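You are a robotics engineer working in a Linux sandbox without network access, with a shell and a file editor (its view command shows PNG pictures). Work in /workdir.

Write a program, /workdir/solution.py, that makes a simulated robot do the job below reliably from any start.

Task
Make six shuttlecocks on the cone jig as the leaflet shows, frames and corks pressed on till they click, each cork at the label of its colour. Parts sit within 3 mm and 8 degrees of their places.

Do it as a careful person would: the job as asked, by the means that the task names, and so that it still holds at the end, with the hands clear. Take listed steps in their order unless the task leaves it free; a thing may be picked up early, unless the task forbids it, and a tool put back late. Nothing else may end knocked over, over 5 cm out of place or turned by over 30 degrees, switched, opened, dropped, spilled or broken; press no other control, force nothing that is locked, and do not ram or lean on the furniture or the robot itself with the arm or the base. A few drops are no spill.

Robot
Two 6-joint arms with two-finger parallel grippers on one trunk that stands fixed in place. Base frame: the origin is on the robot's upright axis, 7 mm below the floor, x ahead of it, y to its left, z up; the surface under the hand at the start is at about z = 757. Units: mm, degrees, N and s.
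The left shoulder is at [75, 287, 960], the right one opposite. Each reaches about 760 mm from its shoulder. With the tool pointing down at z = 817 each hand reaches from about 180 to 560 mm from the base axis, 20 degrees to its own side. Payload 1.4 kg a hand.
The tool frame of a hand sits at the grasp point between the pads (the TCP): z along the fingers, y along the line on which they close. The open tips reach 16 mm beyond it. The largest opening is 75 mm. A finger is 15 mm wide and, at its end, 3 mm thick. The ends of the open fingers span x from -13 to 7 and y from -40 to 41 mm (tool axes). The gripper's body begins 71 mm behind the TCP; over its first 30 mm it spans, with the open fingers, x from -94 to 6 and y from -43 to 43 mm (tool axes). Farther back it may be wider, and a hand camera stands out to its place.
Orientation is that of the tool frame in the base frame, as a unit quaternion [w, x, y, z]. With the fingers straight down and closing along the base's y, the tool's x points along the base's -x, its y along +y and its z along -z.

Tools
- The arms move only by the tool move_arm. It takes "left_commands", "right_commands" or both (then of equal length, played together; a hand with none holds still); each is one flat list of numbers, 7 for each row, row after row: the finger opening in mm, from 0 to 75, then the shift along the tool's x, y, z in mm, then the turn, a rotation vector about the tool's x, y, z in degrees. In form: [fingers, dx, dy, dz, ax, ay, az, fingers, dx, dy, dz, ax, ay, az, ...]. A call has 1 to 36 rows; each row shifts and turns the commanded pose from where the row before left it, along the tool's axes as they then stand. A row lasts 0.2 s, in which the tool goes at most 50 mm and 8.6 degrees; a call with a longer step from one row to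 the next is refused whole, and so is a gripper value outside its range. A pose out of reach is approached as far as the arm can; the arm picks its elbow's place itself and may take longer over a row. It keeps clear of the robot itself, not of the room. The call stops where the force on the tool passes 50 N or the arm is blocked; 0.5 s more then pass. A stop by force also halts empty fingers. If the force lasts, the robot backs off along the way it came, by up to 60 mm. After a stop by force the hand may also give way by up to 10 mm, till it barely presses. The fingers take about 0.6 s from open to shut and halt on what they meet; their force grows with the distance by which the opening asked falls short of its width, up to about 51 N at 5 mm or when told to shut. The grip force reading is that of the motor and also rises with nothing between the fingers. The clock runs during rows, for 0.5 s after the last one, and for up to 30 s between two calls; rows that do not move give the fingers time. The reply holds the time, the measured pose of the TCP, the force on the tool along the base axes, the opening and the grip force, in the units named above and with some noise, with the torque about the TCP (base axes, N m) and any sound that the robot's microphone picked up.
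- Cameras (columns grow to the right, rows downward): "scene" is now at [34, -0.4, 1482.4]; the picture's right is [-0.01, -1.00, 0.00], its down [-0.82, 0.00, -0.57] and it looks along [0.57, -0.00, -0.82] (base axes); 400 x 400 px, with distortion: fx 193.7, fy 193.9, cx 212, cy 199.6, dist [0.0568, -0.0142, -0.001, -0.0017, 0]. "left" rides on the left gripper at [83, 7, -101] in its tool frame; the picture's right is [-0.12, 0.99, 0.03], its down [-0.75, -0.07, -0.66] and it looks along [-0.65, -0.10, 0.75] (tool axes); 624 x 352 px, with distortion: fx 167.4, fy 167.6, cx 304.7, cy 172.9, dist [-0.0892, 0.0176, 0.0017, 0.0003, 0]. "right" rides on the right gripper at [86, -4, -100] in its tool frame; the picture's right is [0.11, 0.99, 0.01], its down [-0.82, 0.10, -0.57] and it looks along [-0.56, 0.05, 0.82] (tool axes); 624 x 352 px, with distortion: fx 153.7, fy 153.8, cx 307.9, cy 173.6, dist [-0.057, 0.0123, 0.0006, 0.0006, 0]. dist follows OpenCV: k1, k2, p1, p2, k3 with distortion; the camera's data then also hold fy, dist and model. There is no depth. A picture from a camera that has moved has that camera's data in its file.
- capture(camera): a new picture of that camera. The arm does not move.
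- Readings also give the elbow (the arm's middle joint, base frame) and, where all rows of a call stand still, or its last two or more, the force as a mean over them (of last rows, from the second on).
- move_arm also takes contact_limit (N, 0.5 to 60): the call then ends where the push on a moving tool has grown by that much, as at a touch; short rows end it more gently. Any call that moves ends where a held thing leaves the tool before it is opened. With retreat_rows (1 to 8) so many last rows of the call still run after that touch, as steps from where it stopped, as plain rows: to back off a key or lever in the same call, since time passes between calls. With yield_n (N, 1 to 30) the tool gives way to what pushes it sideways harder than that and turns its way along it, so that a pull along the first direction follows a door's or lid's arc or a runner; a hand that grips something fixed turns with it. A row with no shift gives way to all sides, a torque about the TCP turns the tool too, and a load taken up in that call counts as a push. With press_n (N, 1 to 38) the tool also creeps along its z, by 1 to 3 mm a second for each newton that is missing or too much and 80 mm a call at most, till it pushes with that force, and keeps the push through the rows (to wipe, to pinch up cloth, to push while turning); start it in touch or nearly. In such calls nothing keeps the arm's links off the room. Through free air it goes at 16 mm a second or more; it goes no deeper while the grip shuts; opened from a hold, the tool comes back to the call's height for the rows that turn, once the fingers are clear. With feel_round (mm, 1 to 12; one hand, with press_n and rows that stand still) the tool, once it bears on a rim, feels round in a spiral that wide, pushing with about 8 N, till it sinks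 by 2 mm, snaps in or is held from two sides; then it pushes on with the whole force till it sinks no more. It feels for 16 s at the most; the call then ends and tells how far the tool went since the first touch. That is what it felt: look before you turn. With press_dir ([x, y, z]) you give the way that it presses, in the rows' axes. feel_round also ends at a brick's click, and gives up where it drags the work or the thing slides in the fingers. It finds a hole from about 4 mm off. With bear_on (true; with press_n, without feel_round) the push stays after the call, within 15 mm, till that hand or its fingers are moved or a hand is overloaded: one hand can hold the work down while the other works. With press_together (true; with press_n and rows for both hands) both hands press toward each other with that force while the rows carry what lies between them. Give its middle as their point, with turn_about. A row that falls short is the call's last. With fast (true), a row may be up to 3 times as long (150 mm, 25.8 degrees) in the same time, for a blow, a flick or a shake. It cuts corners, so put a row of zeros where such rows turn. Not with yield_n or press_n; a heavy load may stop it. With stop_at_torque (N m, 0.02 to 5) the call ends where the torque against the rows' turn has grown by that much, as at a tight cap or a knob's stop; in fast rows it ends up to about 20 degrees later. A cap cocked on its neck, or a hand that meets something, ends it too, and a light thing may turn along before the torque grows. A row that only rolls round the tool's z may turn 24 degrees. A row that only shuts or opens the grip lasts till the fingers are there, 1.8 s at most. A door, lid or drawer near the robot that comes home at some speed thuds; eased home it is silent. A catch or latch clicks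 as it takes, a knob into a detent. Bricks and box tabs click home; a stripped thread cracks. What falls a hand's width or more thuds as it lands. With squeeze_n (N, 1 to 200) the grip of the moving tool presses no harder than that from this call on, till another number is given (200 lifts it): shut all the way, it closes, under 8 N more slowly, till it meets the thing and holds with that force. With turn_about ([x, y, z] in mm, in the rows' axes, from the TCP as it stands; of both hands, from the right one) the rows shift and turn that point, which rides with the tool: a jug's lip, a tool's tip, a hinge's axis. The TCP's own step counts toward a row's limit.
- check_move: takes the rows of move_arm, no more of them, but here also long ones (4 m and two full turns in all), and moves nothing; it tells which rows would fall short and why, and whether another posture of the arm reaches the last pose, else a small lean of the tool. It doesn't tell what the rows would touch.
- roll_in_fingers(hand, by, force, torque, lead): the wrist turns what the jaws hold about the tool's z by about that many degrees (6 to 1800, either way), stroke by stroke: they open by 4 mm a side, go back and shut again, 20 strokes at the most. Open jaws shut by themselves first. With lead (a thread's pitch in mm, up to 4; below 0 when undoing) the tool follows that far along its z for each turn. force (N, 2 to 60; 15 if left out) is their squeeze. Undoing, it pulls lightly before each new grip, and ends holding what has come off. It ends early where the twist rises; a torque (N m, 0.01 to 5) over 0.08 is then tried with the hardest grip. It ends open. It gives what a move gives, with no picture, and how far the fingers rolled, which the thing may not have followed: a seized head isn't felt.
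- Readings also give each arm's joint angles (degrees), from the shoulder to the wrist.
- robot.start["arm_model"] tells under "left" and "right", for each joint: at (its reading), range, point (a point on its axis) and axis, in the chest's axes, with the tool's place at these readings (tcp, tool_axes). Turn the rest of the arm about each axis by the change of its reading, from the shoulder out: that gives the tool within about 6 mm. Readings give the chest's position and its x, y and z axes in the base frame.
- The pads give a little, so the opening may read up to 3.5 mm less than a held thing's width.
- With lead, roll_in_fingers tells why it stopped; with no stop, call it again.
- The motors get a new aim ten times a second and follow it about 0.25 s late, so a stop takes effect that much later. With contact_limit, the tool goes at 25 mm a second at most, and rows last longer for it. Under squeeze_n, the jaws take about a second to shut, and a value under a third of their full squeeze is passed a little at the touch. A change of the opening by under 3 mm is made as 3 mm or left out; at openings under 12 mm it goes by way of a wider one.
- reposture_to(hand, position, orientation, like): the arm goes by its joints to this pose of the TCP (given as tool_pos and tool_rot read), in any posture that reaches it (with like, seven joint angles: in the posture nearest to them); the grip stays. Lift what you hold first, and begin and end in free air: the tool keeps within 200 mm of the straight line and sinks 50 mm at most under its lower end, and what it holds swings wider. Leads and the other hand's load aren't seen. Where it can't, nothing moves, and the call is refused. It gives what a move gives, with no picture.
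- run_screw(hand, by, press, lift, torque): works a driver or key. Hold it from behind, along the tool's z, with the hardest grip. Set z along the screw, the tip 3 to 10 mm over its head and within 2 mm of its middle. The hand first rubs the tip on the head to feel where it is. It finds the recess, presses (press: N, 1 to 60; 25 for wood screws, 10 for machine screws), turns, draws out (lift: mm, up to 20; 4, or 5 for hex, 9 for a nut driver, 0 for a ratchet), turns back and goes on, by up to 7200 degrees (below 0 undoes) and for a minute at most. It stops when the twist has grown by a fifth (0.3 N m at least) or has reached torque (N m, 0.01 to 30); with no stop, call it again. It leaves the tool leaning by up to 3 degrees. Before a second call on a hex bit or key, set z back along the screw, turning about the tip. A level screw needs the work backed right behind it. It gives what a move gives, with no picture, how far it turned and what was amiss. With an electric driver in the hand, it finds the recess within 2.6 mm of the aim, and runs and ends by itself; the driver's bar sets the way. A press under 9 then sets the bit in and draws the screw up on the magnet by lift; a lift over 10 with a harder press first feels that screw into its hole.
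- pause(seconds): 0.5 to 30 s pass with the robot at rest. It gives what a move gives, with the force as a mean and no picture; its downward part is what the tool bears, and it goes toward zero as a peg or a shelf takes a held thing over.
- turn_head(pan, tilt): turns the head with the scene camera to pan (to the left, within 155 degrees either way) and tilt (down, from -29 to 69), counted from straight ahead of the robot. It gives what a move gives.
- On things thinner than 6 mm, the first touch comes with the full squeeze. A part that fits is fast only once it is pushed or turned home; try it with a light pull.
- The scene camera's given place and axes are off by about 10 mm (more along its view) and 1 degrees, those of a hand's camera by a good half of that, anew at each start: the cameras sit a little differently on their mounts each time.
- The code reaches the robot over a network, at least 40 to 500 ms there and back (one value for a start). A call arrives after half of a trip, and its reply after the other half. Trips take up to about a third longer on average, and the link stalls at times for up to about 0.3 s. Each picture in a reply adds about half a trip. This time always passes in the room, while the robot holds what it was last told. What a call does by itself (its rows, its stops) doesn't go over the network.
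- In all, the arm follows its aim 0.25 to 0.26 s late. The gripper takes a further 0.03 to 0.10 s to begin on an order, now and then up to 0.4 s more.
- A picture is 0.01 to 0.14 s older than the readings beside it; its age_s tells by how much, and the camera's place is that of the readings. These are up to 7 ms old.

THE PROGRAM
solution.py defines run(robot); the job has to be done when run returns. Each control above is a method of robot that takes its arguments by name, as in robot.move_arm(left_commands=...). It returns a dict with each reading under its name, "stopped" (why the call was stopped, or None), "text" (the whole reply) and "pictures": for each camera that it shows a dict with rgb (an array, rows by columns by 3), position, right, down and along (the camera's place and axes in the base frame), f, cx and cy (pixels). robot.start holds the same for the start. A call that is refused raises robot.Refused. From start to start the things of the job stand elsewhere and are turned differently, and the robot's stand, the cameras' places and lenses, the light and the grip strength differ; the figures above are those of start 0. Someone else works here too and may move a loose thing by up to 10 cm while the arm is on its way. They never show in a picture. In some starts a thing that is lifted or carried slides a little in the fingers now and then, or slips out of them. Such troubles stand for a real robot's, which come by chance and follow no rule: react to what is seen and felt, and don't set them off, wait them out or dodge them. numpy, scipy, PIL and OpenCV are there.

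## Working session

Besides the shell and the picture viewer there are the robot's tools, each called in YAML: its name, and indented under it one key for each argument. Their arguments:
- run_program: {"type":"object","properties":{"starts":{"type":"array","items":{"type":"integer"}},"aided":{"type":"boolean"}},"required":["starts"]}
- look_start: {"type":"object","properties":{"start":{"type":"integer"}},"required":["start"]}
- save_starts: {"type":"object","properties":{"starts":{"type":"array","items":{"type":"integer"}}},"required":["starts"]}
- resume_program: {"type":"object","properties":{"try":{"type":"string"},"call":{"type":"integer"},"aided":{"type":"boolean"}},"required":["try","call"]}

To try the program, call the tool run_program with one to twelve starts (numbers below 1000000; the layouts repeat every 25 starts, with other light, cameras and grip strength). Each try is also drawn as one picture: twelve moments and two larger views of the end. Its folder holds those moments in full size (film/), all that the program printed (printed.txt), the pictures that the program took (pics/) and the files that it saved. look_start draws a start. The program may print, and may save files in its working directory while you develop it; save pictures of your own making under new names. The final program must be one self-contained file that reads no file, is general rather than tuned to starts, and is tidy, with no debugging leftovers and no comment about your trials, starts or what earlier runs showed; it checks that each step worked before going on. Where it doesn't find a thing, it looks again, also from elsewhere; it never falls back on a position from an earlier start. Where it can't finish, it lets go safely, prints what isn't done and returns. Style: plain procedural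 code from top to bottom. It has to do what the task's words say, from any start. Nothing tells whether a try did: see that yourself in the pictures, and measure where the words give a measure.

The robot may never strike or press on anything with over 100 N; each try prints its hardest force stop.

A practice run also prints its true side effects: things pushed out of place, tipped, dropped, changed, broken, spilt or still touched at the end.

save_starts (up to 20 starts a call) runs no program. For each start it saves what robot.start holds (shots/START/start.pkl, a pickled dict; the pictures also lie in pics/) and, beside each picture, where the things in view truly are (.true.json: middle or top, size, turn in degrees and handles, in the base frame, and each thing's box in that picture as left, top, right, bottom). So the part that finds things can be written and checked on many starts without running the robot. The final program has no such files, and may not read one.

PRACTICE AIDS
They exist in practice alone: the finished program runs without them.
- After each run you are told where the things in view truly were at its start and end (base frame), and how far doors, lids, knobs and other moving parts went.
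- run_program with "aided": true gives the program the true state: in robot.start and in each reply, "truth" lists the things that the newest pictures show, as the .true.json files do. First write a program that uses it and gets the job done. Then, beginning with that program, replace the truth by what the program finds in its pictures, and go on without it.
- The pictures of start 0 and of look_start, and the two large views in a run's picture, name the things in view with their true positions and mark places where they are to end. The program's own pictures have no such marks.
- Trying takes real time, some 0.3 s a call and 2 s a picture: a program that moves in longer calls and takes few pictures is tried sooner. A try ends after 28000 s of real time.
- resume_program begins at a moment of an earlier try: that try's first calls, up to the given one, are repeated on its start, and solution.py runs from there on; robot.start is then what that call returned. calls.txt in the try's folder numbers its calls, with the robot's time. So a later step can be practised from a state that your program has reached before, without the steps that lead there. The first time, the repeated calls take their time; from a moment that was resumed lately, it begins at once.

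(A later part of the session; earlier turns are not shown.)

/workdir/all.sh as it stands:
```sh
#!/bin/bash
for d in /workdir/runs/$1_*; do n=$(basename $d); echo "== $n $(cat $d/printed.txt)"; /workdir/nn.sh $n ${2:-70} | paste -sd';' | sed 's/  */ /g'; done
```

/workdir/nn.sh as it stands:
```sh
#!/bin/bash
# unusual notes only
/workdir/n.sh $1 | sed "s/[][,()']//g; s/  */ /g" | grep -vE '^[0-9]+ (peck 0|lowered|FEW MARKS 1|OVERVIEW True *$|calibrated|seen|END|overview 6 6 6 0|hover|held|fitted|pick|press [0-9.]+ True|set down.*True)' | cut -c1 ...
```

```bash
cd /workdir && ls && ./all.sh 027 60 | cut -c1-900
```

```text
all.sh
b.sh
dev.py
ds
ds.py
e1.py
e10.py
e11.py
e12.py
e2.py
e3.py
e4.py
e5.py
e6.py
e7.py
e8.py
e9.py
ed.py
geo.py
load.py
m.py
mk.py
mont.py
n.sh
nn.sh
old
ov.py
pics
rp.py
runs
shots
solution.py
src
st1.py
start0
t12.py
t13.py
t14.py
t15.py
t16.py
t17.py
t18.py
t20.py
t21.py
t22.py
t23.py
t24.py
t25.py
t26.py
t27.py
t28.py
t29.py
t30.py
t31.py
t32.py
t33.py
t34.py
t35.py
t36.py
t37.py
t38.py
t39.py
t40.py
t41.py
t42.py
t43.py
t44.py
t45.py
t46.py
t47.py
t48.py
t49.py
t50.py
t51.py
t52.py
t53.py
t54.py
t55.py
t56.py
t57.py
t58.py
t59.py
t60.py
t61.py
t62.py
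t63.py
t64.py
t65.py
t66.py
t67.py
t68.py
t69.py
t70.py
tr.py
v
x0.py
x1.py
x2.py
x20.py
x21.py
x22.py
x3.py
x4.py
x5.py
x6.py
xd.py
xr.py
== 027_start208 
26 INSPECT cork 315.1 -546.1 0 1;433 peck 1 -1.1 -0.5 1.1
== 027_start211 
5 overview 6 4 8 0;26 overview 6 4 8 0;26 INSPECT cork 603.1 -94.2 0 8;30 IDENTIFIED cork frame 602.5 -94.8 579.9 -93.4;31 INSPECT cork 349.3 326.4 0 7;36 IDENTIFIED cork frame 351.6 325.9 345.3 324.5;85 peck 1 -0.1 -0.7 1.9;176 HELD UNFIT 0.14 0.9 1.3 1.1
== 027_start216 
81 FEW MARKS 0 False;88 HELD UNFIT 0.71 -0. -0.9 0.1;92 FEW MARKS 0 True;492 peck 1 -0.4 -0.3 5.1;498 peck 2 0.6 -0. 2.3
== 027_start217 
245 NOT THERE frame 378.3 87.8;248 overview 0 3 6 0;353 peck 1 -1.4 -0. 1.7
== 027_start218 
73 IDENTIFIED crown crown 588.1 -176.5 592.3 -175.2;98 NOT THERE crown 687.3 75.9;101 overview 3 6 6 1;166 SEARCH crown;172 overview 1 6 6 0;176 NOT THERE crown 687.1 76.6;179 overview 0 6 6 1;179 INSPECT cork 419.9 -412.3 0 0;183 INSPECT cork 387.2 -314.5 0 0;187 INSPECT cork 555.6 -396.4 0 0;191 INSPECT frame 364.6 224.4 0 0;197 INSPECT cork 328.5 -284.8 0 0;203 INSPECT cork 470.2 -327.4 0 0;207 INSPECT frame 333. -13.5 0 0;213 INSPECT frame 359.8 72. 0 0;217 INSPECT cork 659.7 -197.2 0 0;224 INSPECT frame 548. -252. 0 0;228 INSPECT frame 376.3 -242.4 0 0;232 INSPECT frame 456.6 -125.4 0 0;236 SEARCH crown;242 overview 1 6 6 0;252 HELD UNFIT 0.45 0.1 0.4 0.5;291 STOP stopped in row 1 left hand: the force on the tool p;322 STOP stopped in row 1 right hand: the force on the tool ;667 SLID 1.50
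== 027_start219 
5 overview 6 6 7 0;23 CALIBRATED right 1 6 7 2;29 NOT THERE crown 457.8 324.9;376 FEW MARKS 0 True;492 peck 1 -0.8 -0.3 1.7
== 027_start223 
5 overview 6 5 7 0;26 overview 6 5 7 0;26 INSPECT cork 293.5 323.3 0 7;29 IDENTIFIED cork frame 302.2 322.2 286.9 313.9;80 FEW MARKS 0 False;85 HELD UNFIT 0.05 -0.1 -0.5 0.3;89 FEW MARKS 0 True;100 NOT THERE crown 505.2 -85.2;103 overview 4 6 6 0;528 peck 1 -1.5 -0.7 3.1
== 027_start224 
26 INSPECT cork 276.3 -434.4 0 1;35 NOT THERE crown 479.6 266. ;238 STOP stopped in row 1 right hand: the force on the tool 
== 027_start226 
26 INSPECT cork 356. -466.7 0 2;30 INSPECT cork 224.2 -393. 0 1
== 027_start230 
75 FEW MARKS 0 False;80 HELD UNFIT 0.33 0. -0.5 1. ;263 SEEN 45.00 0.00 2 1 2;476 SLID 1.75
== 027_start234 
5 overview 6 6 7 0;26 INSPECT cork 231.1 -345.3 0 1;128 HELD UNFIT 0.10 -0.2 -1. -0.2;485 SLID 1.00
== 027_start235 
64 HELD UNFIT 0.13 0.5 -0.5 1.1;130 SLID 1.75;304 NOT THERE frame 466.8 -185.5;307 overview 0 1 6 0
```

```bash
cd /workdir && wc -l src/*.py && cat src/p1_head.py src/p6*.py
```

```text
  137 src/p1_head.py
  110 src/p2_kin.py
  322 src/p3_vision.py
  319 src/p4_map.py
  167 src/p5_scene.py
   81 src/p6_move.py
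  219 src/p7_plan.py
  465 src/p8_job.py
 1820 total
"""Builds six shuttlecocks on the cone jig: all crowns, then all frames, then all corks.

The arms' readings are off by millimetres and degrees, so every picture is matched with drawn
models of the parts, and a Kalman filter keeps both a map of the table and the arms' errors.
Places are in the table frame: x and y as in the base frame, z = 0 on the table top.
Lengths are in mm. Sizes of the work are nominal and get multiplied by the estimated scale.
"""
from itertools import combinations
from types import SimpleNamespace

import cv2
import numpy as np
from scipy import ndimage
from scipy.optimize import linear_sum_assignment
from scipy.spatial.transform import Rotation

HANDS = ('left', 'right')
SIDE = {'left': 1, 'right': -1}
KINDS = ('crown', 'frame', 'cork')
COLOURS = ('red', 'green', 'blue')
UP = np.array([0., 0., 1.])

# Bodies of revolution, drawn from the bottom up. A layer is (form, lower radius, lower height,
# upper radius, upper height, brightness of its side, brightness of its top).
LAYERS = {
    'crown': [('skirt', 31.3, 2.8, 21.5, 27.9, .6, .6), ('drum', 20.9, 27.9, 20.9, 36.6, .7, 1.),
              ('drum', 16.7, 36.6, 16.7, 39.9, .8, 1.), ('well', 11.9, 32.5, 11.9, 39.9, .5, 0.)],
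    'frame': [('ring', 19.8, 0., 19.8, 2.8, 1.1, 1.1), ('ribs', 19., 2.5, 12.3, 34., .25, .25),
              ('skirt', 13.6, 27.5, 12.3, 34.5, .55, .55), ('drum', 12.4, 34., 12.3, 34.5, .7, .8),
              ('drum', 5.55, 34.5, 5.55, 40.6, .65, .8)],
    'cork': [('drum', 13.35, .05, 13.35, 5.85, -.05, .6), ('dome', 13.08, 5.85, 13.08, 9.83, .9, .9)],
    'cone': [('skirt', 26.8, .3, 15.65, 28.6, .15, .15), ('drum', 15.65, 28.6, 15.65, 33.6, .1, .7)],
    'label': [('label', 37., 0., 37., 0., 1., .7)],
}
MARK = {'crown': 37., 'frame': 20., 'cork': 12., 'cone': 33.6, 'label': 0.}  # height measured
RADIUS = {'crown': 32., 'frame': 20., 'cork': 13.5}
HEIGHT = {'crown': 40., 'frame': 40.6, 'cork': 23.}
RING_BORE = 17.6
LABEL_HALF = (11.15, 34.85)
TEXT_HALF = (6.9, 30.6)

# The jig, from the middle of its six cones.
PLATE_TOP = 12.4
PLATE_MIDDLE = np.array([-11., 0.])
PLATE_HALF = np.array([106., 149.])
CONE_ROWS = (45., -45.)
CONE_COLUMNS = (95., 0., -95.)
LABEL_ROW = -97.5
SEATED = {'cone': PLATE_TOP, 'crown': 14.2, 'frame': 50.6, 'cork': 85.7}  # height of each foot when home
LOOSE = {'crown': 0., 'frame': 2., 'cork': 3.}  # higher by this when it merely lies on its seat
ENTERED = {'crown': 2.9, 'frame': 3.2, 'cork': 3.3}  # at most this much higher before the press
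PERCHED = {'crown': 5.2, 'frame': 4.6, 'cork': 5.6}  # higher by this when it stands on the rim

LEAFLET_LEAN = np.radians(27)
WALL_GAP = 6.  # from the table's left edge

# Ways to look over the table: the head's pan and tilt, and x, y, z and tilt of the waiting hands.
OUTLOOKS = ((0, 58, {'left': (260, 320, 310, 25), 'right': (260, -400, 310, 25)}),
            (-12, 52, {'left': (330, 330, 400, 50), 'right': (170, -530, 330, 25)}),
            (10, 63, {'left': (220, 325, 320, 28), 'right': (240, -520, 400, 45)}))

# Poses from which the left hand looks at the jig, mirrored for the right one: x, y, z, tilt, swing.
CALIBRATION_POSES = ((400, 250, 210, 10, -15), (420, 100, 170, 10, 0), (330, 150, 130, 20, 25), (430, 300, 130, 5, -20))

# The arms.
SHOULDER_HEIGHT = 960.
UPPER_ARM = 264.
FOREARM = np.array([245., 0., 60.])
STRAIGHT_ELBOW = np.arctan2(FOREARM[2], FOREARM[0])
WRIST = 74.
WRIST_TO_TCP = np.array([-44., 0., -166.3])
FLIP = np.diag([-1., 1., -1.])
JOINT_LIMITS = np.radians([140, 113, 156, 84, 80, 110])
STIFFNESS = np.array([75., 72., 72., 9.3, 9.3, 9.3]) * 1000  # N mm per radian
TRIM_LIMIT = .15  # radians; the most by which a joint makes up for an error of the arm's base
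FRICTION = np.radians([.12, .5, .25, .15, .15, .15])
SHIVER = np.radians([.35, .75, -.7, .45, .45, .4])

# Gripping: crowns by the collar, frames by the peg with the tips on the hub, and corks by their
# straight side with the tips on the table.
TIP_CORNER = np.array([7., 0., 15.3])
TIP_HEIGHT = {'crown': 29.3, 'frame': 34.5, 'cork': 0.}
TIP_RISE = {'crown': 3., 'frame': 0., 'cork': 12.}  # how much higher the tips still get a hold
SQUEEZE = {'crown': 20., 'frame': 200., 'cork': 200.}
GRIP_WIDTH = {'crown': 41., 'frame': 10.1, 'cork': 25.5}
OPEN_WIDTH = {'crown': 57., 'frame': 17.5, 'cork': 41.}
RELAY_COST = 8.  # of setting a part down on the way, in the units of best_yaw
PECKS = ((0, 0), (0, 0), (1.4, 0), (-1.4, 0), (.7, 1.2), (-.7, -1.2), (-.7, 1.2), (.7, -1.2), (2.8, 0), (-2.8, 0),
         (2.1, 1.2), (-2.1, -1.2), (-2.1, 1.2), (2.1, -1.2))
PRESS_FORCES = (5., 10., 14., 18., 21., 24., 27., 30., 33., 36., 39.)
WRIST_STRAIN = .3  # radians; not far beyond this the arm counts as blocked

# Outline of the two fingers as the hand camera sees it: tool x, distance from the pad, tool z.
FINGERS = np.array([
    [[3.3, 25.3, -68.2], [5.6, 23.8, -50.6], [6.3, 7.5, -12.6], [5.8, 2.9, 15.], [4.5, .7, 17.],
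     [-8., -.1, 13.4], [-49.7, 2.1, -35.6]],
    [[6.2, 25.2, -60.6], [6.4, 25., -54.5], [6.3, 7.5, -12.4], [6.2, 2.6, 15.], [4.9, .4, 16.],
     [-7., -.1, 13.9], [-52.9, 2.2, -40.5]]])

# Layout of the filter's state, and of each arm's share of it.
SCALE = 0
TABLE = 1
JIG = slice(2, 5)
SCENE = slice(5, 11)
ARM = {'left': slice(11, 38), 'right': slice(38, 65)}
FIRST_SPOT = 65
MOST_PARTS = 24
BASE, JOINTS, SAG, MOUNT, PLAY = (slice(0, 6), slice(6, 12), slice(12, 15), slice(15, 21),
                                  slice(21, 27))

S = SimpleNamespace()  # what is known so far in this run


def rot(vector):
    return cv2.Rodrigues(np.asarray(vector, float))[0]


def turn_of(matrix):
    return Rotation.from_matrix(matrix).as_rotvec()


def length(vector):
    return float(np.linalg.norm(vector))


def unit(vector):
    return vector / (length(vector) + 1e-12)


def blur(image, sigma):
    return cv2.GaussianBlur(image, (0, 0), sigma, borderType=cv2.BORDER_REPLICATE)


def disc_kernel(radius):
    return cv2.getStructuringElement(cv2.MORPH_ELLIPSE, (2 * radius + 1, 2 * radius + 1))


# ---------------------------------------------------------------- moving

def command(hand, aims, step=40., **options):
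    """Leads the commanded pose through aims in the base frame; tells whether it got there."""
    rows = []
    place, axes = S.aim[hand]
    for goal, goal_axes in aims:
        count = int(max(length(goal - place) / step, np.degrees(length(turn_of(axes.T @ goal_axes))) / 8)) + 1
        for left in range(count, 0, -1):
            shift = np.round((goal - place) @ axes / left, 1)  # the robot rounds rows like this
            turn = np.round(np.degrees(turn_of(axes.T @ goal_axes)) / left, 2)
            rows.append([S.opening[hand], *shift, *turn])
            place, axes = place + axes @ shift, axes @ rot(np.radians(turn))
    S.aim[hand] = place, axes
    for first in range(0, len(rows), 36):
        numbers = np.ravel(rows[first:first + 36]).tolist()
        try:
            S.reply = S.robot.move_arm(**{hand + '_commands': numbers}, **options)
        except S.robot.Refused:
            S.reply = dict(S.reply, stopped='refused', text='')
        S.clicks += any(sound in S.reply['text'].partition('heard')[2] for sound in ('snap', 'click'))
        if S.reply['stopped'] or 'out of reach' in S.reply['text']:
            S.aim[hand], S.astray[hand] = read_pose(hand, S.reply), True
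            return False
    return True


def shiver(hand, q, count=14):
    """A dying shake about the joint angles q, which takes the friction's slack out of the joints."""
    return [forward(hand, q + SHIVER * (-1) ** i * share) for i, share in enumerate(np.linspace(1, 0, count))]


def move(hand, *poses, step=40., fine=False):
    """Moves through poses in the table frame, in free air; tells whether nothing held it back."""
    aims = [as_read(hand, *pose) for pose in poses]
    arrived = command(hand, aims + (shiver(hand, inverse(hand, *aims[-1])[0]) if fine else aims[-1:]), step)
    if fine:
        (place, axes), (read_place, read_axes) = S.aim[hand], read_pose(hand, S.reply)
        if length(read_place - place) > 9:
            say('HELD BACK', read_place - place)
            S.astray[hand] = True
            return False
        gain = np.clip(length(read_place - place) / 8, .4, 1)
        S.aim[hand] = place + gain * (read_place - place), rot(gain * turn_of(read_axes @ axes.T)) @ axes
    return arrived


def glide(hand, way):
    """Aims that shift the tool on a straight line, each joint led by what its friction holds back."""
    place, axes = S.aim[hand]
    shares = np.linspace(0, 1, int(length(way) / 2.5) + 2)
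    angles = np.array([inverse(hand, place + share * way, axes)[0] for share in shares])
    lead = FRICTION * np.tanh((angles[1] - angles[0]) / np.radians(.05))
    return [forward(hand, q + lead) for q in angles[1:]]


def strain(hand, q, point, force):
    """How far each soft joint has to be commanded past q to exert a force at a point of the tool."""
    place, axes = forward(hand, q)
    return force @ jacobian(hand, q, place + axes @ point)[:3] / STIFFNESS


def touch_down(hand, pose, point):
    """Lowers the tool toward a pose till a point of it rests lightly on what is there."""
    q = joints_for(hand, *pose)[0]
    command(hand, glide(hand, forward(hand, q)[0] - S.aim[hand][0]) + shiver(hand, q + strain(hand, q, point, -1.1 * UP), 10))


def set_opening(hand, opening, **options):
    S.opening[hand] = float(opening)
    command(hand, [S.aim[hand]] * 3, **options)


def shut(hand, squeeze):
    """Closes the fingers gently, and only then squeezes; gives the pose at which they took hold."""
    set_opening(hand, 0., squeeze_n=10.)
    pose = tool_pose(hand)
    set_opening(hand, 0., squeeze_n=squeeze)
    return pose
```

```bash
cd /workdir && cat src/p8_job.py
```

```text
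# ---------------------------------------------------------------- looking around

def rest_pose(hand):
    *place, tilt = OUTLOOKS[S.outlook][2][hand]
    return np.array(place, float), tool_axes(bearing(hand, np.array(place)), tilt)


def off_by(hand, pose):
    return tool_pose(hand)[0] - pose[0]


def travel(hand, goal, fine=True):
    """Takes a hand to a pose, with the other one out of its way; tells whether it got there."""
    if S.busy != hand:
        park()
    S.busy = hand
    if S.astray[hand]:  # the robot's commanded pose is in doubt; in free air it equals the readings
        move(hand, *route(hand, rest_pose(hand)), step=25., fine=True)
        S.aim[hand], S.astray[hand] = read_pose(hand, S.reply), False
    poses = route(hand, goal)
    move(hand, poses[0], step=25.)
    move(hand, *poses, fine=fine)
    return length(off_by(hand, goal)) < 20


def park():
    if S.busy:
        travel(S.busy, rest_pose(S.busy), fine=False)
        S.busy = None


def look(hand):
    """Takes a picture with a hand's camera and brings the map and the held part up to date."""
    view = capture(hand)
    free = free_pixels(view)
    if S.held:
        follow_held(view, free)
    agreed = observe(view, free)
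    if len(agreed) < 2: say('FEW MARKS', len(agreed), bool(S.held))
    return agreed


def held_in_camera(hand):
    """The held part's shape, and its centre and axes in the frame of the hand's camera."""
    held, (place, axes) = S.held, mount_of(hand, S.x[ARM[hand]][MOUNT])
    mark = held.foot + MARK[held.part.kind] * S.x[SCALE] * held.axes[:, 2]
    return shape_of(held.part.kind), (mark - place) @ axes, axes.T @ held.axes


def follow_held(view, free):
    """Notes how far the held part has slid along the fingers, and masks it in the picture."""
    held, outward = S.held, mount_of(view.camera, S.x[ARM[view.camera]][MOUNT])[1][2]
    slide = max(np.arange(-3, 10, .25), key=lambda slide: (
        likeness_to(held.imprint, view, (held.slid + slide) * outward) - max(.02 * slide, -.08 * slide)))
    if abs(slide) > .6:
        say('SLID', slide)
        held.slid += slide
        held.foot[2] += slide
    hide(free, outline(view.lens, *held_in_camera(view.camera)))


def measure_held(hand):
    """Corrects the place of a part that has just been gripped, and notes how it looks there."""
    view, held = capture(hand), S.held
    shape, centre, axes = held_in_camera(hand)
    match = fit(view, free_pixels(view), shape, centre, axes, 2)
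    clear = held.part.kind == 'cork' or unit(centre) @ axes[:, 2] < -.17
    if clear and match and match.score > .15 and length(match.centre - centre) < 3:
        spread = axes @ np.diag([1., .5, .3]) ** 2 @ axes.T
        noise = .2 ** 2 * np.eye(3) + np.outer(centre, centre)
        change = spread @ np.linalg.solve(spread + noise, match.centre - centre)
        held.foot += mount_of(hand, S.x[ARM[hand]][MOUNT])[1] @ change
        say('  held', match.score, change @ axes)
    else:
        say('HELD UNFIT', match and match.score, match and (match.centre - centre) @ axes)
    held.imprint = take_imprint(view, *held_in_camera(hand))


def take_outlook(number):
    """Turns the head and moves both waiting hands as one of the outlooks says."""
    park()
    S.outlook = number % len(OUTLOOKS)
    for hand in HANDS:
        move(hand, rest_pose(hand))
    S.reply = S.robot.turn_head(pan=OUTLOOKS[S.outlook][0], tilt=OUTLOOKS[S.outlook][1])


def overview():
    """Brings the list of loose parts up to date with the head camera, both arms out of its view."""
    def near(place, others):
        return any(length((place - other)[:2]) < 14 for other in others)

    park()
    view = capture('scene')
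    observe(view)
    spots = [(kind, place) for likeness, kind, place in spot_parts(view, whiteness(view))
             if likeness > .55 and inland(place).min() > 8 and place[0] < 860 and place[1] > -700]
    S.parts = [part for part in S.parts if near(part_place(S.x, part), [place for _, place in spots])]
    S.strays = [stray for stray in S.strays if near(stray, [place for _, place in spots])]
    for kind, place in spots:
        if len(S.parts) < MOST_PARTS - 1 and not near(place, [part_place(S.x, part) for part in S.parts] + S.strays):
            enter(new_part(kind), place, 30.)
    observe(view)
    say('overview', [sum(part.kind == kind for part in S.parts) for kind in KINDS], len(S.strays))
    S.stale = False


def calibrate(hand):
    """Measures an arm's errors with its camera; tells whether that saw the jig where it is mapped."""
    views, S.busy = [], hand
    for x, y, z, tilt, swing in CALIBRATION_POSES:
        place = np.array([x, y * SIDE[hand], z], float)
        move(hand, (place, tool_axes(bearing(hand, place) + swing * SIDE[hand], tilt)))
        views.append(capture(hand))
    S.x[ARM[hand]][MOUNT] = find_mount(hand, views)
    counts = [sum(not mark.part for mark in observe(view)) for view in views]
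    say('  calibrated' if sum(counts) > 19 else 'CALIBRATED', hand, counts)
    park()
    return sum(counts) >= 10


def survey(outlook):
    """Maps the table afresh, from the head and from each hand; tells whether the map is sound."""
    clear_map()
    take_outlook(outlook)
    view = capture('scene')
    if not find_jig(view):
        return False
    observe(view)
    find_surroundings(view)
    overview()
    if not all(calibrate(hand) for hand in HANDS):
        return False
    find_surroundings(view)
    overview()
    return {colour_of(hue) for hue in S.label_hues.values()} == set(COLOURS)


def visit(hand, part, tilt, yaw):
    """Brings the open hand over a part and looks at it; tells whether it stands there."""
    S.opening[hand] = OPEN_WIDTH['crown'] * S.x[SCALE]
    pose = grip_pose(hand, part.kind, part_place(S.x, part), tilt, yaw)
    height = max(35., 75 - pose[0][2], HEIGHT[part.kind] + 45 - camera_height(hand, pose))
    back = rot([0, 0, np.radians(bearing(hand, pose[0]))])[:, 0] * (spare_reach(hand, *raised(pose, height)) < 5)
    if not travel(hand, off_wall(hand, (pose[0] + height * UP - 12 * back, pose[1]))):
        part.failures += 1
        return False
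    view = capture(hand)
    S.P[part.spot, part.spot] += 4 * np.eye(2)
    observe(view)
    if part.base or identify(view, part):
        part.misses, part.known = 0, True
        return True
    say('NOT THERE', part.kind, S.x[part.spot])
    forget(part)
    S.strays.append(part_place(S.x, part))
    S.stale = True
    return False


def inspect(part):
    """Has a close look at a part whose kind, colour or place is in doubt."""
    picks = ways_to_part(part)
    part.misses, part.known = 0, True
    if picks:
        hand, tilt = min(picks, key=picks.get)
        if visit(hand, part, tilt, picks[hand, tilt][1]):
            look(hand)


def check_seats(seats):
    """Makes sure of what is on these cones, with further looks where a picture leaves a doubt."""
    view = capture(S.busy or 'left')
    observe(view)
    for seat in seats:
        levels = [level_seen(view, seat)]
        for hand, pose in viewpoints(seat_place(S.x, seat, 0.))[:2]:
            if levels[-1] != seat.level:
                S.opening[hand] = 75.
                travel(hand, pose)
                view = capture(hand)
                observe(view)
                levels.append(level_seen(view, seat))
        seat.seen = max([level for level in levels[::-1] if level is not None], key=levels.count, default=None)
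        say('  seen' if len(seats) > 1 and seat.seen == seat.level or levels == [seat.level] else 'SEEN', seat.row, seat.column, seat.level, levels)
        if seat.level and seat.seen == 0:
            seat.level, seat.failures, S.stale = 0, seat.failures + 1, True


# ---------------------------------------------------------------- handling the parts

def holding(hand):
    return S.reply[hand + '_opening'] > .6 * S.held.width


def straddle(hand, part, tilt, yaw):
    """Lowers the open fingers on both sides of a part; tells whether they got there."""
    def grip():
        return grip_pose(hand, part.kind, part_place(S.x, part), tilt, yaw)

    for _ in range(4):
        arrived = move(hand, raised(grip(), 20. if part.kind == 'cork' else 13.), step=10., fine=True)
        look(hand)
        if not arrived or part.misses > 1:
            return False
        if not part.misses and length(off_by(hand, grip())[:2]) < 1.5:
            break
    tips_rest = part.kind == 'frame' or part.kind == 'cork' and not part.base
    if tips_rest and camera_height(hand, grip()) > 1:
        touch_down(hand, grip(), TIP_CORNER)
    else:
        command(hand, glide(hand, as_read(hand, *grip())[0] - S.aim[hand][0]) + [as_read(hand, *grip())])
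        for _ in range(3):
            if abs(off_by(hand, grip())[2]) > 1:
                move(hand, grip(), fine=True)
    say('pick', part.kind, hand, tilt, part_place(S.x, part)[:2], 'off', off_by(hand, grip()))
    return off_by(hand, grip())[2] < 3


def pick(hand, part, tilt, yaw):
    """Grips a standing part and lifts it a little; tells whether the hand has it."""
    kind, scale, colour = part.kind, S.x[SCALE], colour_of(part.hue)
    if not visit(hand, part, tilt, yaw) or (part.kind, colour_of(part.hue)) != (kind, colour):
        return False
    S.opening[hand], above = OPEN_WIDTH[kind] * scale, tool_pose(hand)
    around = straddle(hand, part, tilt, yaw) and colour_of(part.hue) == colour
    place, axes = shut(hand, SQUEEZE[kind]) if around else tool_pose(hand)
    width = S.reply[hand + '_opening']
    if abs(width - GRIP_WIDTH[kind] * scale) > 2.5:
        say('BAD WIDTH', width, around)
        set_opening(hand, max(OPEN_WIDTH[kind] * scale, min(width + 8, 75.)))
        move(hand, above, step=10.)
        loosen(part.spot, 5.)
        part.failures += 1
        return False
    forget(part)
    S.held = SimpleNamespace(part=part, width=width, foot=(part_place(S.x, part) - place) @ axes * [1, 0, 1],
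                             slid=0., axes=axes.T @ rot([0, 0, np.radians(yaw_of(axes))]))
    measure_held(hand)
    move(hand, raised((place, axes), 25.), step=10.)
    return True


def carry_pose(foot, yaw):
    """The tool's pose that has the held part upright with its foot at a place."""
    axes = rot([0, 0, np.radians(yaw)]) @ S.held.axes.T
    return foot - axes @ S.held.foot, axes


def let_go(hand):
    """Opens the hand and rises straight off the part."""
    kind, S.held = S.held.part.kind, None
    set_opening(hand, max(OPEN_WIDTH[kind], 36.) * S.x[SCALE])
    pose = tool_pose(hand)
    move(hand, raised(pose, 18.), aloft(hand, pose[0] + 35 * UP, yaw_of(pose[1]), tilt_of(pose[1])), step=12.)


def lose_held(hand):
    say('LOST', S.held.part.kind, S.reply['stopped'])
    S.stale = True
    let_go(hand)


def set_down(hand, spots):
    """Stands the held part on the table, at the first of these places where it gets down."""
    part = S.held.part
    for foot, yaw in spots:
        if holding(hand) and travel(hand, carry_pose(foot + 25 * UP, yaw)) and holding(hand):
            look(hand)
            move(hand, carry_pose(foot + 9 * UP, yaw), step=10., fine=True)
            touch_down(hand, carry_pose(foot - UP, yaw), S.held.foot)
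            say('  lowered', off_by(hand, carry_pose(foot, yaw)))
            if off_by(hand, carry_pose(foot, yaw))[2] < 8:
                break
    if not holding(hand):
        return lose_held(hand)
    place, axes = tool_pose(hand)
    enter(part, place + axes @ S.held.foot, 3.)
    let_go(hand)
    look(hand)
    S.stale = S.stale or part.misses > 0
    say('set down', foot, not part.misses)


def home_pose(seat, yaw):
    return carry_pose(seat_place(S.x, seat, SEATED[S.held.part.kind]), yaw)


def peck(hand, seat, yaw, aside):
    """Lowers the held part lightly onto its seat; gives its height over where it belongs."""
    perched = PERCHED[S.held.part.kind] * S.x[SCALE]
    look(hand)
    for _ in range(3):
        place, axes = home_pose(seat, yaw)
        move(hand, (place + aside + (perched + 4.5) * UP, axes), step=8., fine=True)
        look(hand)
        if length((off_by(hand, home_pose(seat, yaw)) - aside)[:2]) < .9:
            break
    place, axes = home_pose(seat, yaw)
    say('  hover', off_by(hand, (place, axes)) @ rot([0, 0, np.radians(yaw)]))
    touch_down(hand, (place + aside + (perched - 2) * UP, axes), S.held.foot)
    return off_by(hand, (place, axes))[2] / S.x[SCALE]


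def press(hand):
    """Pushes the held part straight down, harder and harder; tells whether it clicked."""
    q, start = read_joints(hand, S.reply), tool_pose(hand)
    down = strain(hand, q, S.held.foot, -UP)
    outward = strain(hand, q, S.held.foot, rot([0, 0, q[0]])[:, 0])
    for force in PRESS_FORCES:
        lean = max(force * down[3] - WRIST_STRAIN, 0) / -outward[3]
        pushed = command(hand, [forward(hand, q + force * down + lean * outward)] * 3, step=12.)
        if not pushed or S.clicks > 0 or length(off_by(hand, start)) > 7 + .6 * force:
            break
    say('  press', force, S.clicks > 0, off_by(hand, start), S.reply.get(hand + '_mean force'), lean, S.reply['stopped'])
    if pushed:
        command(hand, [forward(hand, q + share * (force * down + lean * outward)) for share in (.75, .5, .25, 0, 0)])
    return S.clicks > 0


def insert(hand, seat, yaw):
    """Tries places around a seat till the held part sinks in, and presses it home."""
    kind, heights, presses, S.clicks = S.held.part.kind, [], 0, 0
    above = raised(home_pose(seat, yaw), 44. if kind == 'crown' else 24.)
    for ahead, left in PECKS:
        blocked = len(heights) > 2 and min(heights) > PERCHED[kind] + 4
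        if blocked or presses == 3 or not holding(hand):
            break
        if (not heights or S.astray[hand]) and not (travel(hand, above) and holding(hand)):
            break
        heights.append(peck(hand, seat, yaw, rot([0, 0, np.radians(yaw)]) @ [ahead, left, 0]))
        say('  peck', len(heights) - 1, off_by(hand, home_pose(seat, yaw)) @ rot([0, 0, np.radians(yaw)]) / S.x[SCALE])
        limit = max(ENTERED[kind] + .25 * len(heights[1:4]), min(max(heights) - 2.4, PERCHED[kind]))
        if holding(hand) and (S.clicks or heights[-1] < limit):
            if kind == 'crown' or press(hand):
                return True
            presses += 1
            move(hand, raised(home_pose(seat, yaw), 16.), step=8., fine=True)
    return False


def fit_part(hand, seat, yaw):
    """Puts the held part on a seat, or else back on the table."""
    part = S.held.part
    if insert(hand, seat, yaw):
        seat.level += 1
        let_go(hand)
        say('fitted', part.kind, seat.row, seat.column)
    elif holding(hand):
        seat.failures += 1
        grip = hand, tilt_of(S.held.axes.T)
        set_down(hand, free_spots(part, grip, grip) + [(part_place(S.x, part), yaw)])
    else:
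        lose_held(hand)
    check_seats([seat])


def refit(seat):
    """Takes up a part that has fallen onto its seat, and fits it properly."""
    part, drops = new_part(KINDS[seat.level]), ways_to_seat(seat)
    part.hue = unit(S.label_hues[seat.column]) * (part.kind == 'cork')
    say('REFIT', part.kind)
    if drops:
        hand, tilt = min(drops, key=drops.get)
        enter(part, seat_place(S.x, seat, 0.), 1., SEATED[part.kind] + LOOSE[part.kind])
        if pick(hand, part, tilt, drops[hand, tilt][1]):
            return fit_part(hand, seat, drops[hand, tilt][1])
        forget(part)
    seat.failures += 1
    check_seats([seat])


def relay(part, picks, next_grip):
    """Moves a part to a place where it can be taken with another hand or tilt."""
    part.failures += part.relays > 1
    for hand, tilt in sorted(picks, key=picks.get)[:4]:
        spots = free_spots(part, (hand, tilt), next_grip) or free_spots(part, (hand, tilt), (next_grip[0], 24))
        if spots:
            if pick(hand, part, tilt, picks[hand, tilt][1]):
                part.relays += 1
                set_down(hand, spots)
            return
    part.failures += 1


def in_doubt(part):
    """Whether a part has to be looked at closely before any plan is made with it."""
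    level = KINDS.index(part.kind)
    surplus = sum(other.kind == part.kind for other in S.parts) > sum(seat.level <= level for seat in S.seats)
    return part.misses > 4 or not part.known and (surplus or part.kind == 'cork' and not colour_of(part.hue))


def bring(part, seat, picks, drops):
    """Fits a part if one grip serves for taking and fitting it; else prepares the way for that."""
    direct = direct_ways(part, picks, drops)
    neighbours = [other for other in S.parts if 0 < length(S.x[other.spot] - S.x[part.spot]) < 130]
    if direct:
        hand, tilt = min(direct, key=direct.get)
        if pick(hand, part, tilt, picks[hand, tilt][1]):
            fit_part(hand, seat, drops[hand, tilt][1])
    elif not drops:
        seat.failures += 1
    elif picks:
        relay(part, picks, min(drops, key=drops.get))
    else:
        say('NO WAY', part.kind, S.x[part.spot])
        part.failures += 1
        if neighbours:
            nearest = min(neighbours, key=lambda other: length(S.x[other.spot] - S.x[part.spot]))
            relay(nearest, ways_to_part(nearest), min(drops, key=drops.get))


def fit_all(kind):
    """Does one step of the leaflet: fits a part of this kind on every cone that is ready for it."""
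    searches = 0
    for _ in range(60):
        seats = [seat for seat in S.seats if seat.level == KINDS.index(kind) and seat.failures < 3]
        if not seats:
            break
        occupied = [seat for seat in seats if seat.seen == seat.level + 1]
        if occupied:
            refit(occupied[0])
            continue
        if S.stale or any(part.misses > 4 for part in S.parts):
            say('OVERVIEW', S.stale, [(part.kind, part.misses, S.x[part.spot]) for part in S.parts if part.misses > 4])
            overview()
        doubtful = [part for part in S.parts if in_doubt(part)]
        unknown = [part for part in S.parts if not part.known]
        choice = None if doubtful else choose([part for part in S.parts if part.kind == kind and part.failures < 4], seats)
        if choice:
            bring(*choice)
        elif doubtful or unknown and searches:
            part = max(doubtful or unknown, key=lambda part: part.misses - part.sightings)
            say('INSPECT', part.kind, S.x[part.spot], part.misses, len(doubtful))
            inspect(part)
        elif searches < len(OUTLOOKS):
            say('SEARCH', kind)
            searches, S.strays, S.stale = searches + 1, [], True
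            take_outlook(S.outlook + 1)
        else:
            break


def report():
    for seat in S.seats:
        cone = 'the %s cone at the %s label' % ('far' if seat.row > 0 else 'near', colour_of(S.label_hues[seat.column]))
        if seat.level < len(KINDS):
            print('Not done: %s lacks its %s.' % (cone, ', '.join(KINDS[seat.level:])))
        elif seat.seen != seat.level:
            print('Not sure: no upright cork is to be seen on %s.' % cone)


def run(robot):
    begin(robot)
    if not any(survey(outlook) for outlook in range(len(OUTLOOKS))):
        print('Not done: the cone jig was not found.')
        return
    for _ in range(2):
        for kind in KINDS:
            fit_all(kind)
        check_seats(S.seats)
        if all(seat.level == len(KINDS) for seat in S.seats):
            break
    park()
    report()
```

```bash
cd /workdir && cat src/p7_plan.py; cat dev.py xr.py b.sh tr.py nn.sh
```

```text
# ---------------------------------------------------------------- planning

def raised(pose, height):
    return pose[0] + height * UP, pose[1]


def tilt_of(axes):
    return np.degrees(np.arctan2(-axes[2, 0], -axes[2, 2]))


def yaw_of(axes):
    return np.degrees(np.arctan2(-axes[0, 1], axes[1, 1]))


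def stack_top(seat):
    if not seat.level:
        return PLATE_TOP + MARK['cone']
    return SEATED[KINDS[seat.level - 1]] + HEIGHT[KINDS[seat.level - 1]]


def posts(ignore=()):
    """What stands on the table and the jig, as rows of x, y, foot radius, top radius, height."""
    rows = [[*S.x[part.spot], RADIUS[part.kind], max(.62 * RADIUS[part.kind], 11.), HEIGHT[part.kind]]
            for part in S.parts if not any(part is other for other in ignore)]
    rows += [[*seat_place(S.x, seat, 0.)[:2], 35., 18., stack_top(seat)] for seat in S.seats
             if not any(seat is other for other in ignore)]
    rows += [[*place[:2], 35., 30., 60.] for place in S.strays]
    return np.array(rows) * np.r_[1, 1, [S.x[SCALE]] * 3]


def room_around(points, ignore=()):
    """How far points are from the parts, the jig, the leaflet, the wall and the robot's deck."""
    x, y, z = points.T
    px, py, foot, top, height = posts(ignore).T[..., None]
    beside = np.hypot(x - px, y - py) - foot + (foot - top) * np.clip(z / height, 0, 1)
    gaps = [np.hypot(np.maximum(beside, 0), np.maximum(z - height, 0)).min(0)]
    on_plate = (points - on_jig(S.x, np.r_[PLATE_MIDDLE, 0])) @ rot([0, 0, S.x[JIG][2]])
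    gaps.append((np.abs(on_plate) - np.r_[PLATE_HALF, PLATE_TOP] * S.x[SCALE]).max(1))
    gaps.append(inland(points)[:, 1] + WALL_GAP)
    gaps.append(np.maximum(x - 160, z - 100))
    if S.leaflet:
        behind, along, _ = ((points - S.leaflet.foot) @ S.leaflet.axes).T
        gaps.append(np.max([z * np.sin(LEAFLET_LEAN) - behind * np.cos(LEAFLET_LEAN), behind - 220,
                            np.abs(along) - S.leaflet.half_width], 0) - 4)
    return np.min(gaps, 0)


def camera_ball(hand):
    place, axes = mount_of(hand, S.x[ARM[hand]][MOUNT])
    return np.r_[place - 6 * axes[:, 2], 12.]


def hand_balls(hand, opening):
    """Balls that stand for the gripper and its camera: x, y, z in the tool frame, and radius."""
    finger = [(0, 1.5, 12, 2), (3, 4, -12, 4), (-28, 2, -12, 3), (-50, 3, -39, 3), (-4, 15, -52, 10)]
    body = [(x, 43, z, 2) for x in (-94, -44, 6) for z in (-71, -110, -160)]
    half = np.vstack([np.add(finger, [0, opening / 2, 0, 0]), body])
    camera = camera_ball(hand)
    return np.vstack([half, half * [1, -1, 1, 1], [(6, 0, -71, 2), (45, 0, -120, 12)],
                      camera + np.outer([-8, 0, 8], [0, 1, 0, 0])])


def clearance(hand, pose, opening, ignore=()):
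    balls = hand_balls(hand, opening)
    return (room_around(pose[0] + balls[:, :3] @ pose[1].T, ignore) - balls[:, 3]).min()


def grip_pose(hand, kind, foot, tilt, yaw):
    """The tool's pose for holding an upright part; higher if the camera would meet the table."""
    axes = tool_axes(yaw, tilt)
    ahead = np.interp(tilt, [0, 10, 20, 32, 45, 55], [7, 5, 3, 1.5, .3, -.5]) - (kind == 'frame')
    tips = foot + TIP_HEIGHT[kind] * S.x[SCALE] * UP - ahead * rot([0, 0, np.radians(yaw)])[:, 0]
    pose = tips - axes @ TIP_CORNER, axes
    return raised(pose, np.clip(-camera_height(hand, pose), 0, TIP_RISE[kind] * S.x[SCALE]))


def camera_height(hand, pose):
    ball = camera_ball(hand)
    return pose[0][2] + pose[1][2] @ ball[:3] - ball[3]


def best_yaw(hand, kind, foot, tilt, ignore):
    """The cost and the yaw of the best way to hold a part here with this tilt."""
    best = np.inf, 0.
    for swing in (0, 15, -15, 30, -30, 45, -45, 60, -60, 75, -75):
        cost = abs(swing) * (.03 + tilt / 300)
        if cost >= best[0]:
            break
        yaw = bearing(hand, foot) + swing
        pose = grip_pose(hand, kind, foot, tilt, yaw)
        spare = min(spare_reach(hand, *raised(pose, height)) for height in (0, 20))
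        if spare < 2:
            if spare > -100 and not swing:
                break
            continue
        room = clearance(hand, pose, OPEN_WIDTH[kind] * S.x[SCALE], ignore)
        if room > 4 and camera_height(hand, pose) > -4:
            cost += .7 * max(16 - room, 0) + .25 * max(26 - spare, 0) + .7 * max(12 - spare, 0)
            best = min(best, (cost, yaw))
    return best


def ways_to(kind, foot, ignore, most_tilt):
    """For each hand and tilt that can hold a part here: the cost and the yaw."""
    ways = {}
    for hand in HANDS:
        distance = length((foot - shoulder(hand))[:2])
        for tilt in range(12 if distance > 230 else 0, most_tilt + 1, 4):
            if distance < 520 + 4.5 * tilt:
                cost, yaw = best_yaw(hand, kind, foot, tilt, ignore)
                if cost < np.inf:
                    ways[hand, tilt] = cost + (tilt - 14) ** 2 / 60, yaw
    return ways


def ways_to_part(part):
    return ways_to(part.kind, part_place(S.x, part), [part], 60)


def ways_to_seat(seat):
    kind = KINDS[seat.level]
    ways = ways_to(kind, seat_place(S.x, seat, SEATED[kind]), [seat], 52)
    least = min((tilt for _, tilt in ways), default=0)
    return {key: way for key, way in ways.items() if key[1] <= max(32, least + 4)}


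def direct_ways(part, picks, drops):
    """The costs of the grips that serve for taking and for fitting, unless two grips do much better."""
    costs = {key: picks[key][0] + drops[key][0] for key in picks if key in drops}
    return {key: cost for key, cost in costs.items()
            if part.relays or cost < min(picks.values())[0] + 2 * min(drops.values())[0] + RELAY_COST}


def suits(part, seat):
    return part.kind != 'cork' or colour_of(part.hue) == colour_of(S.label_hues[seat.column])


def choose(parts, seats):
    """Shares the parts out to the seats; gives the first part, its seat, and the ways to both."""
    if not parts:
        return None
    picks, drops = [ways_to_part(part) for part in parts], [ways_to_seat(seat) for seat in seats]
    costs = np.full((len(parts), len(seats)), 1e4)
    for i, j in np.ndindex(costs.shape):
        if suits(parts[i], seats[j]):
            costs[i, j] = min(direct_ways(parts[i], picks[i], drops[j]).values(), default=60. if picks[i] else 300.)
            costs[i, j] += 100 * (parts[i].failures + seats[j].failures)
    i, j = min(zip(*linear_sum_assignment(costs)), key=lambda pair: costs[pair] - seats[pair[1]].row)
    return (parts[i], seats[j], picks[i], drops[j]) if costs[i, j] < 1e4 else None


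def free_spots(part, grip, next_grip):
    """Bare places and yaws, best first, to set a part down with one hand and tilt for another to take."""
    grid = mesh(np.arange(260, 620, 20), np.arange(-420, 361, 20), 0.)
    grid = grid[inland(grid).min(-1) > RADIUS[part.kind] + 35]
    room = room_around(grid + 5 * UP, [part]) - RADIUS[part.kind]
    awkward = sum(np.maximum(np.abs(np.linalg.norm((grid - shoulder(hand))[:, :2], axis=1) - 400) - 70, 0)
                  for hand, _ in (grip, next_grip))
    costs = awkward / 8 + np.maximum(60 - room, 0) / 4 + np.linalg.norm(grid[:, :2] - S.x[part.spot], axis=1) / 60
    options = []
    for index in [index for index in np.argsort(costs) if room[index] > 15][:120]:
        if len(options) > 2 and costs[index] > min(options)[0]:
            break
        (cost, yaw), (next_cost, _) = (best_yaw(hand, part.kind, grid[index], tilt, [part])
                                       for hand, tilt in (grip, next_grip))
        if cost + next_cost < np.inf:
            options.append((costs[index] + cost + next_cost, index, yaw))
    return [(grid[index], yaw) for _, index, yaw in sorted(options)[:3]]


def off_wall(hand, pose):
    """The pose, shifted sideways as far as it takes to keep the hand off the wall."""
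    balls = hand_balls(hand, max(S.opening[hand], S.reply[hand + '_opening']))
    room = (inland(pose[0] + balls[:, :3] @ pose[1].T)[:, 1] - balls[:, 3]).min()
    return pose[0] + [0, min(room, 0), 0], pose[1]


def aloft(hand, place, yaw, tilt):
    """A pose over a place, high enough to pass over everything and leaning as its reach needs."""
    for lean in np.arange(tilt, tilt + 45, 3):
        axes = tool_axes(yaw, lean)
        below = max(18., -camera_height(hand, (np.zeros(3), axes)), -axes[2] @ S.held.foot if S.held else 0)
        pose = off_wall(hand, (np.r_[place[:2], max(place[2], posts()[:, 4].max() + below + 30)], axes))
        if spare_reach(hand, *pose) > 4:
            return pose
        if lean > max(tilt, 30):
            place = place + 10 * unit(np.r_[(shoulder(hand) - place)[:2], 0])
    return pose


def viewpoints(place):
    """Hands and poses from which a place can be seen well, the nearest hand first."""
    poses = [(hand, aloft(hand, place, bearing(hand, place) + swing, tilt))
             for hand in sorted(HANDS, key=lambda hand: length((place - shoulder(hand))[:2]))
             for swing, tilt in ((0, 24), (25, 34), (-25, 44))]
    return [(hand, pose) for hand, pose in poses
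            if spare_reach(hand, *pose) > 4 and clearance(hand, pose, 75.) > 12 and length((pose[0] - place)[:2]) < 60]


def route(hand, goal):
    """Poses that lead up, over everything and round the leaflet, and down to the goal."""
    def polar(pose):
        swing = bearing(hand, pose[0])
        return np.array([length((pose[0] - shoulder(hand))[:2]), swing, pose[0][2],
                         (yaw_of(pose[1]) - swing + 180) % 360 - 180, tilt_of(pose[1])])

    start, end = polar(tool_pose(hand)), polar(goal)
    count = int(max(np.abs(end - start) / [35, 4, 35, 6, 6])) + 2
    poses = []
    for index, (radius, swing, height, yaw, tilt) in enumerate(np.linspace(start, end, count)):
        for back in range(0, 200 if 0 < index < count - 1 else 1, 15):
            place = shoulder(hand) * [1, 1, 0] + rot([0, 0, np.radians(swing)]) @ [radius - back, 0, height]
            pose = aloft(hand, place, swing + yaw, tilt)
            if clearance(hand, pose, 60.) > 12 or radius - back < 350:
                break
        poses.append(pose)
    return poses + [goal]


# ---------------------------------------------------------------- development harness
import pickle, traceback, time
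np.set_printoptions(suppress=True, linewidth=200, precision=1)
class Rec:
    def __init__(s, robot):
        s.robot, s.start, s.Refused, s.log, s.truth = robot, robot.start, robot.Refused, [], None
        s.note('start', {}, robot.start)
    def note(s, name, kw, r):
        d = dict(r); d['pictures'] = {c: {k: v for k, v in p.items() if k != 'rgb'} for c, p in (r.get('pictures') or {}).items()}
        if r.get('truth'): s.truth = r['truth']
        s.log.append((name, kw, d))
        if r.get('stopped'): say('STOP', r['stopped'][:70])
        if name == 'move_arm' and 'out of reach' in r['text']: say('REACH')
        heard = r.get('text', '').partition('heard')[2][:30].split('\n')[0]
        if heard and 'snap' not in heard: say('HEARD', heard)
    def __getattr__(s, name):
        def call(**kw):
            try: r = getattr(s.robot, name)(**kw)
            except s.Refused as e: say('REFUSED', str(e)[:100]); raise
            s.note(name, kw, r); return r
        return call
NOTES, SNAPS = [], {}
def say(*a):
    NOTES.append('[%d] ' % (len(S.robot.log) - 1) + ' '.join('%.2f' % v if isinstance(v, (float, np.floating)) else str(v) for v in a))
_capture = capture
def capture(camera):
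    view = _capture(camera)
    SNAPS[len(S.robot.log) - 1] = pickle.dumps({k: v for k, v in vars(S).items() if k not in ('robot', 'lens')})
    return view
def harness(main):
    def run(robot):
        rec = Rec(robot); t0 = time.time()
        try: main(rec)
        except Exception: NOTES.append(traceback.format_exc()); print(NOTES[-1][-600:])
        say('END', time.time() - t0, time.process_time())
        pickle.dump(rec.log, open('log.pkl', 'wb')); pickle.dump(SNAPS, open('snaps.pkl', 'wb')); open('notes.txt', 'w').write('\n'.join(NOTES) + '\n')
    return run
run = harness(run)
#!/bin/bash
cd /workdir; cat src/p*.py dev.py "$@" > solution.py; python3 -c "import solution"
# python3 tr.py RUN a b : held part truth vs estimate at each picture
exec(open('/workdir/load.py').read())
import sys
np.set_printoptions(precision=1)
def kind_of(t): return 'cork' if 'cork' in t['name'] else KIND.get(t['name'])
def load_run(n):
    L=rlog(n); D=os.path.dirname(glob.glob(f'/workdir/runs/{n}/log.pkl')[0]); return L,pickle.load(open(D+'/snaps.pkl','rb'))
if __name__=='__main__':
    n,a,b=sys.argv[1],int(sys.argv[2]),int(sys.argv[3])
    L,SN=load_run(n)
    for i in range(a,min(b+1,len(L))):
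        nm,kw,d=L[i]
        if nm=='capture' and kw['camera']!='scene':
            vars(S).update(pickle.loads(SN[i])); h=kw['camera']; p,R=tool_pose(h)
            T=[t for t in d.get('truth',[]) if kind_of(t)]
            T.sort(key=lambda t:length(np.array(t['centre'])-p-[0,0,750]))
            print(i,h[0],'tcp',p,'tilt %.0f'%tilt_of(R),'op',S.reply[h+'_opening'],'foot',(p+R@S.held.foot) if S.held else '-','|',' '.join('%s%s t%s'%(kind_of(t),np.array(t['centre']).astype(int),t.get('tilt')) for t in T[:2]))
        elif len(sys.argv)>4 and nm=='move_arm':
            h='left' if 'left_commands' in kw else 'right'
            print('   ',i,np.array(d[h+'_tool_pos']),np.array(d.get(h+'_mean force') or d[h+'_contact_force']),d[h+'_opening'],d['text'].partition('heard')[2][:12].strip(),(d['stopped'] or '')[:50])
#!/bin/bash
# unusual notes only
/workdir/n.sh $1 | sed "s/[][,()']//g; s/  */ /g" | grep -vE '^[0-9]+ (peck 0|lowered|FEW MARKS 1|OVERVIEW True *$|calibrated|seen|END|overview 6 6 6 0|hover|held|fitted|pick|press [0-9.]+ True|set down.*True)' | cut -c1-${2:-130}
```

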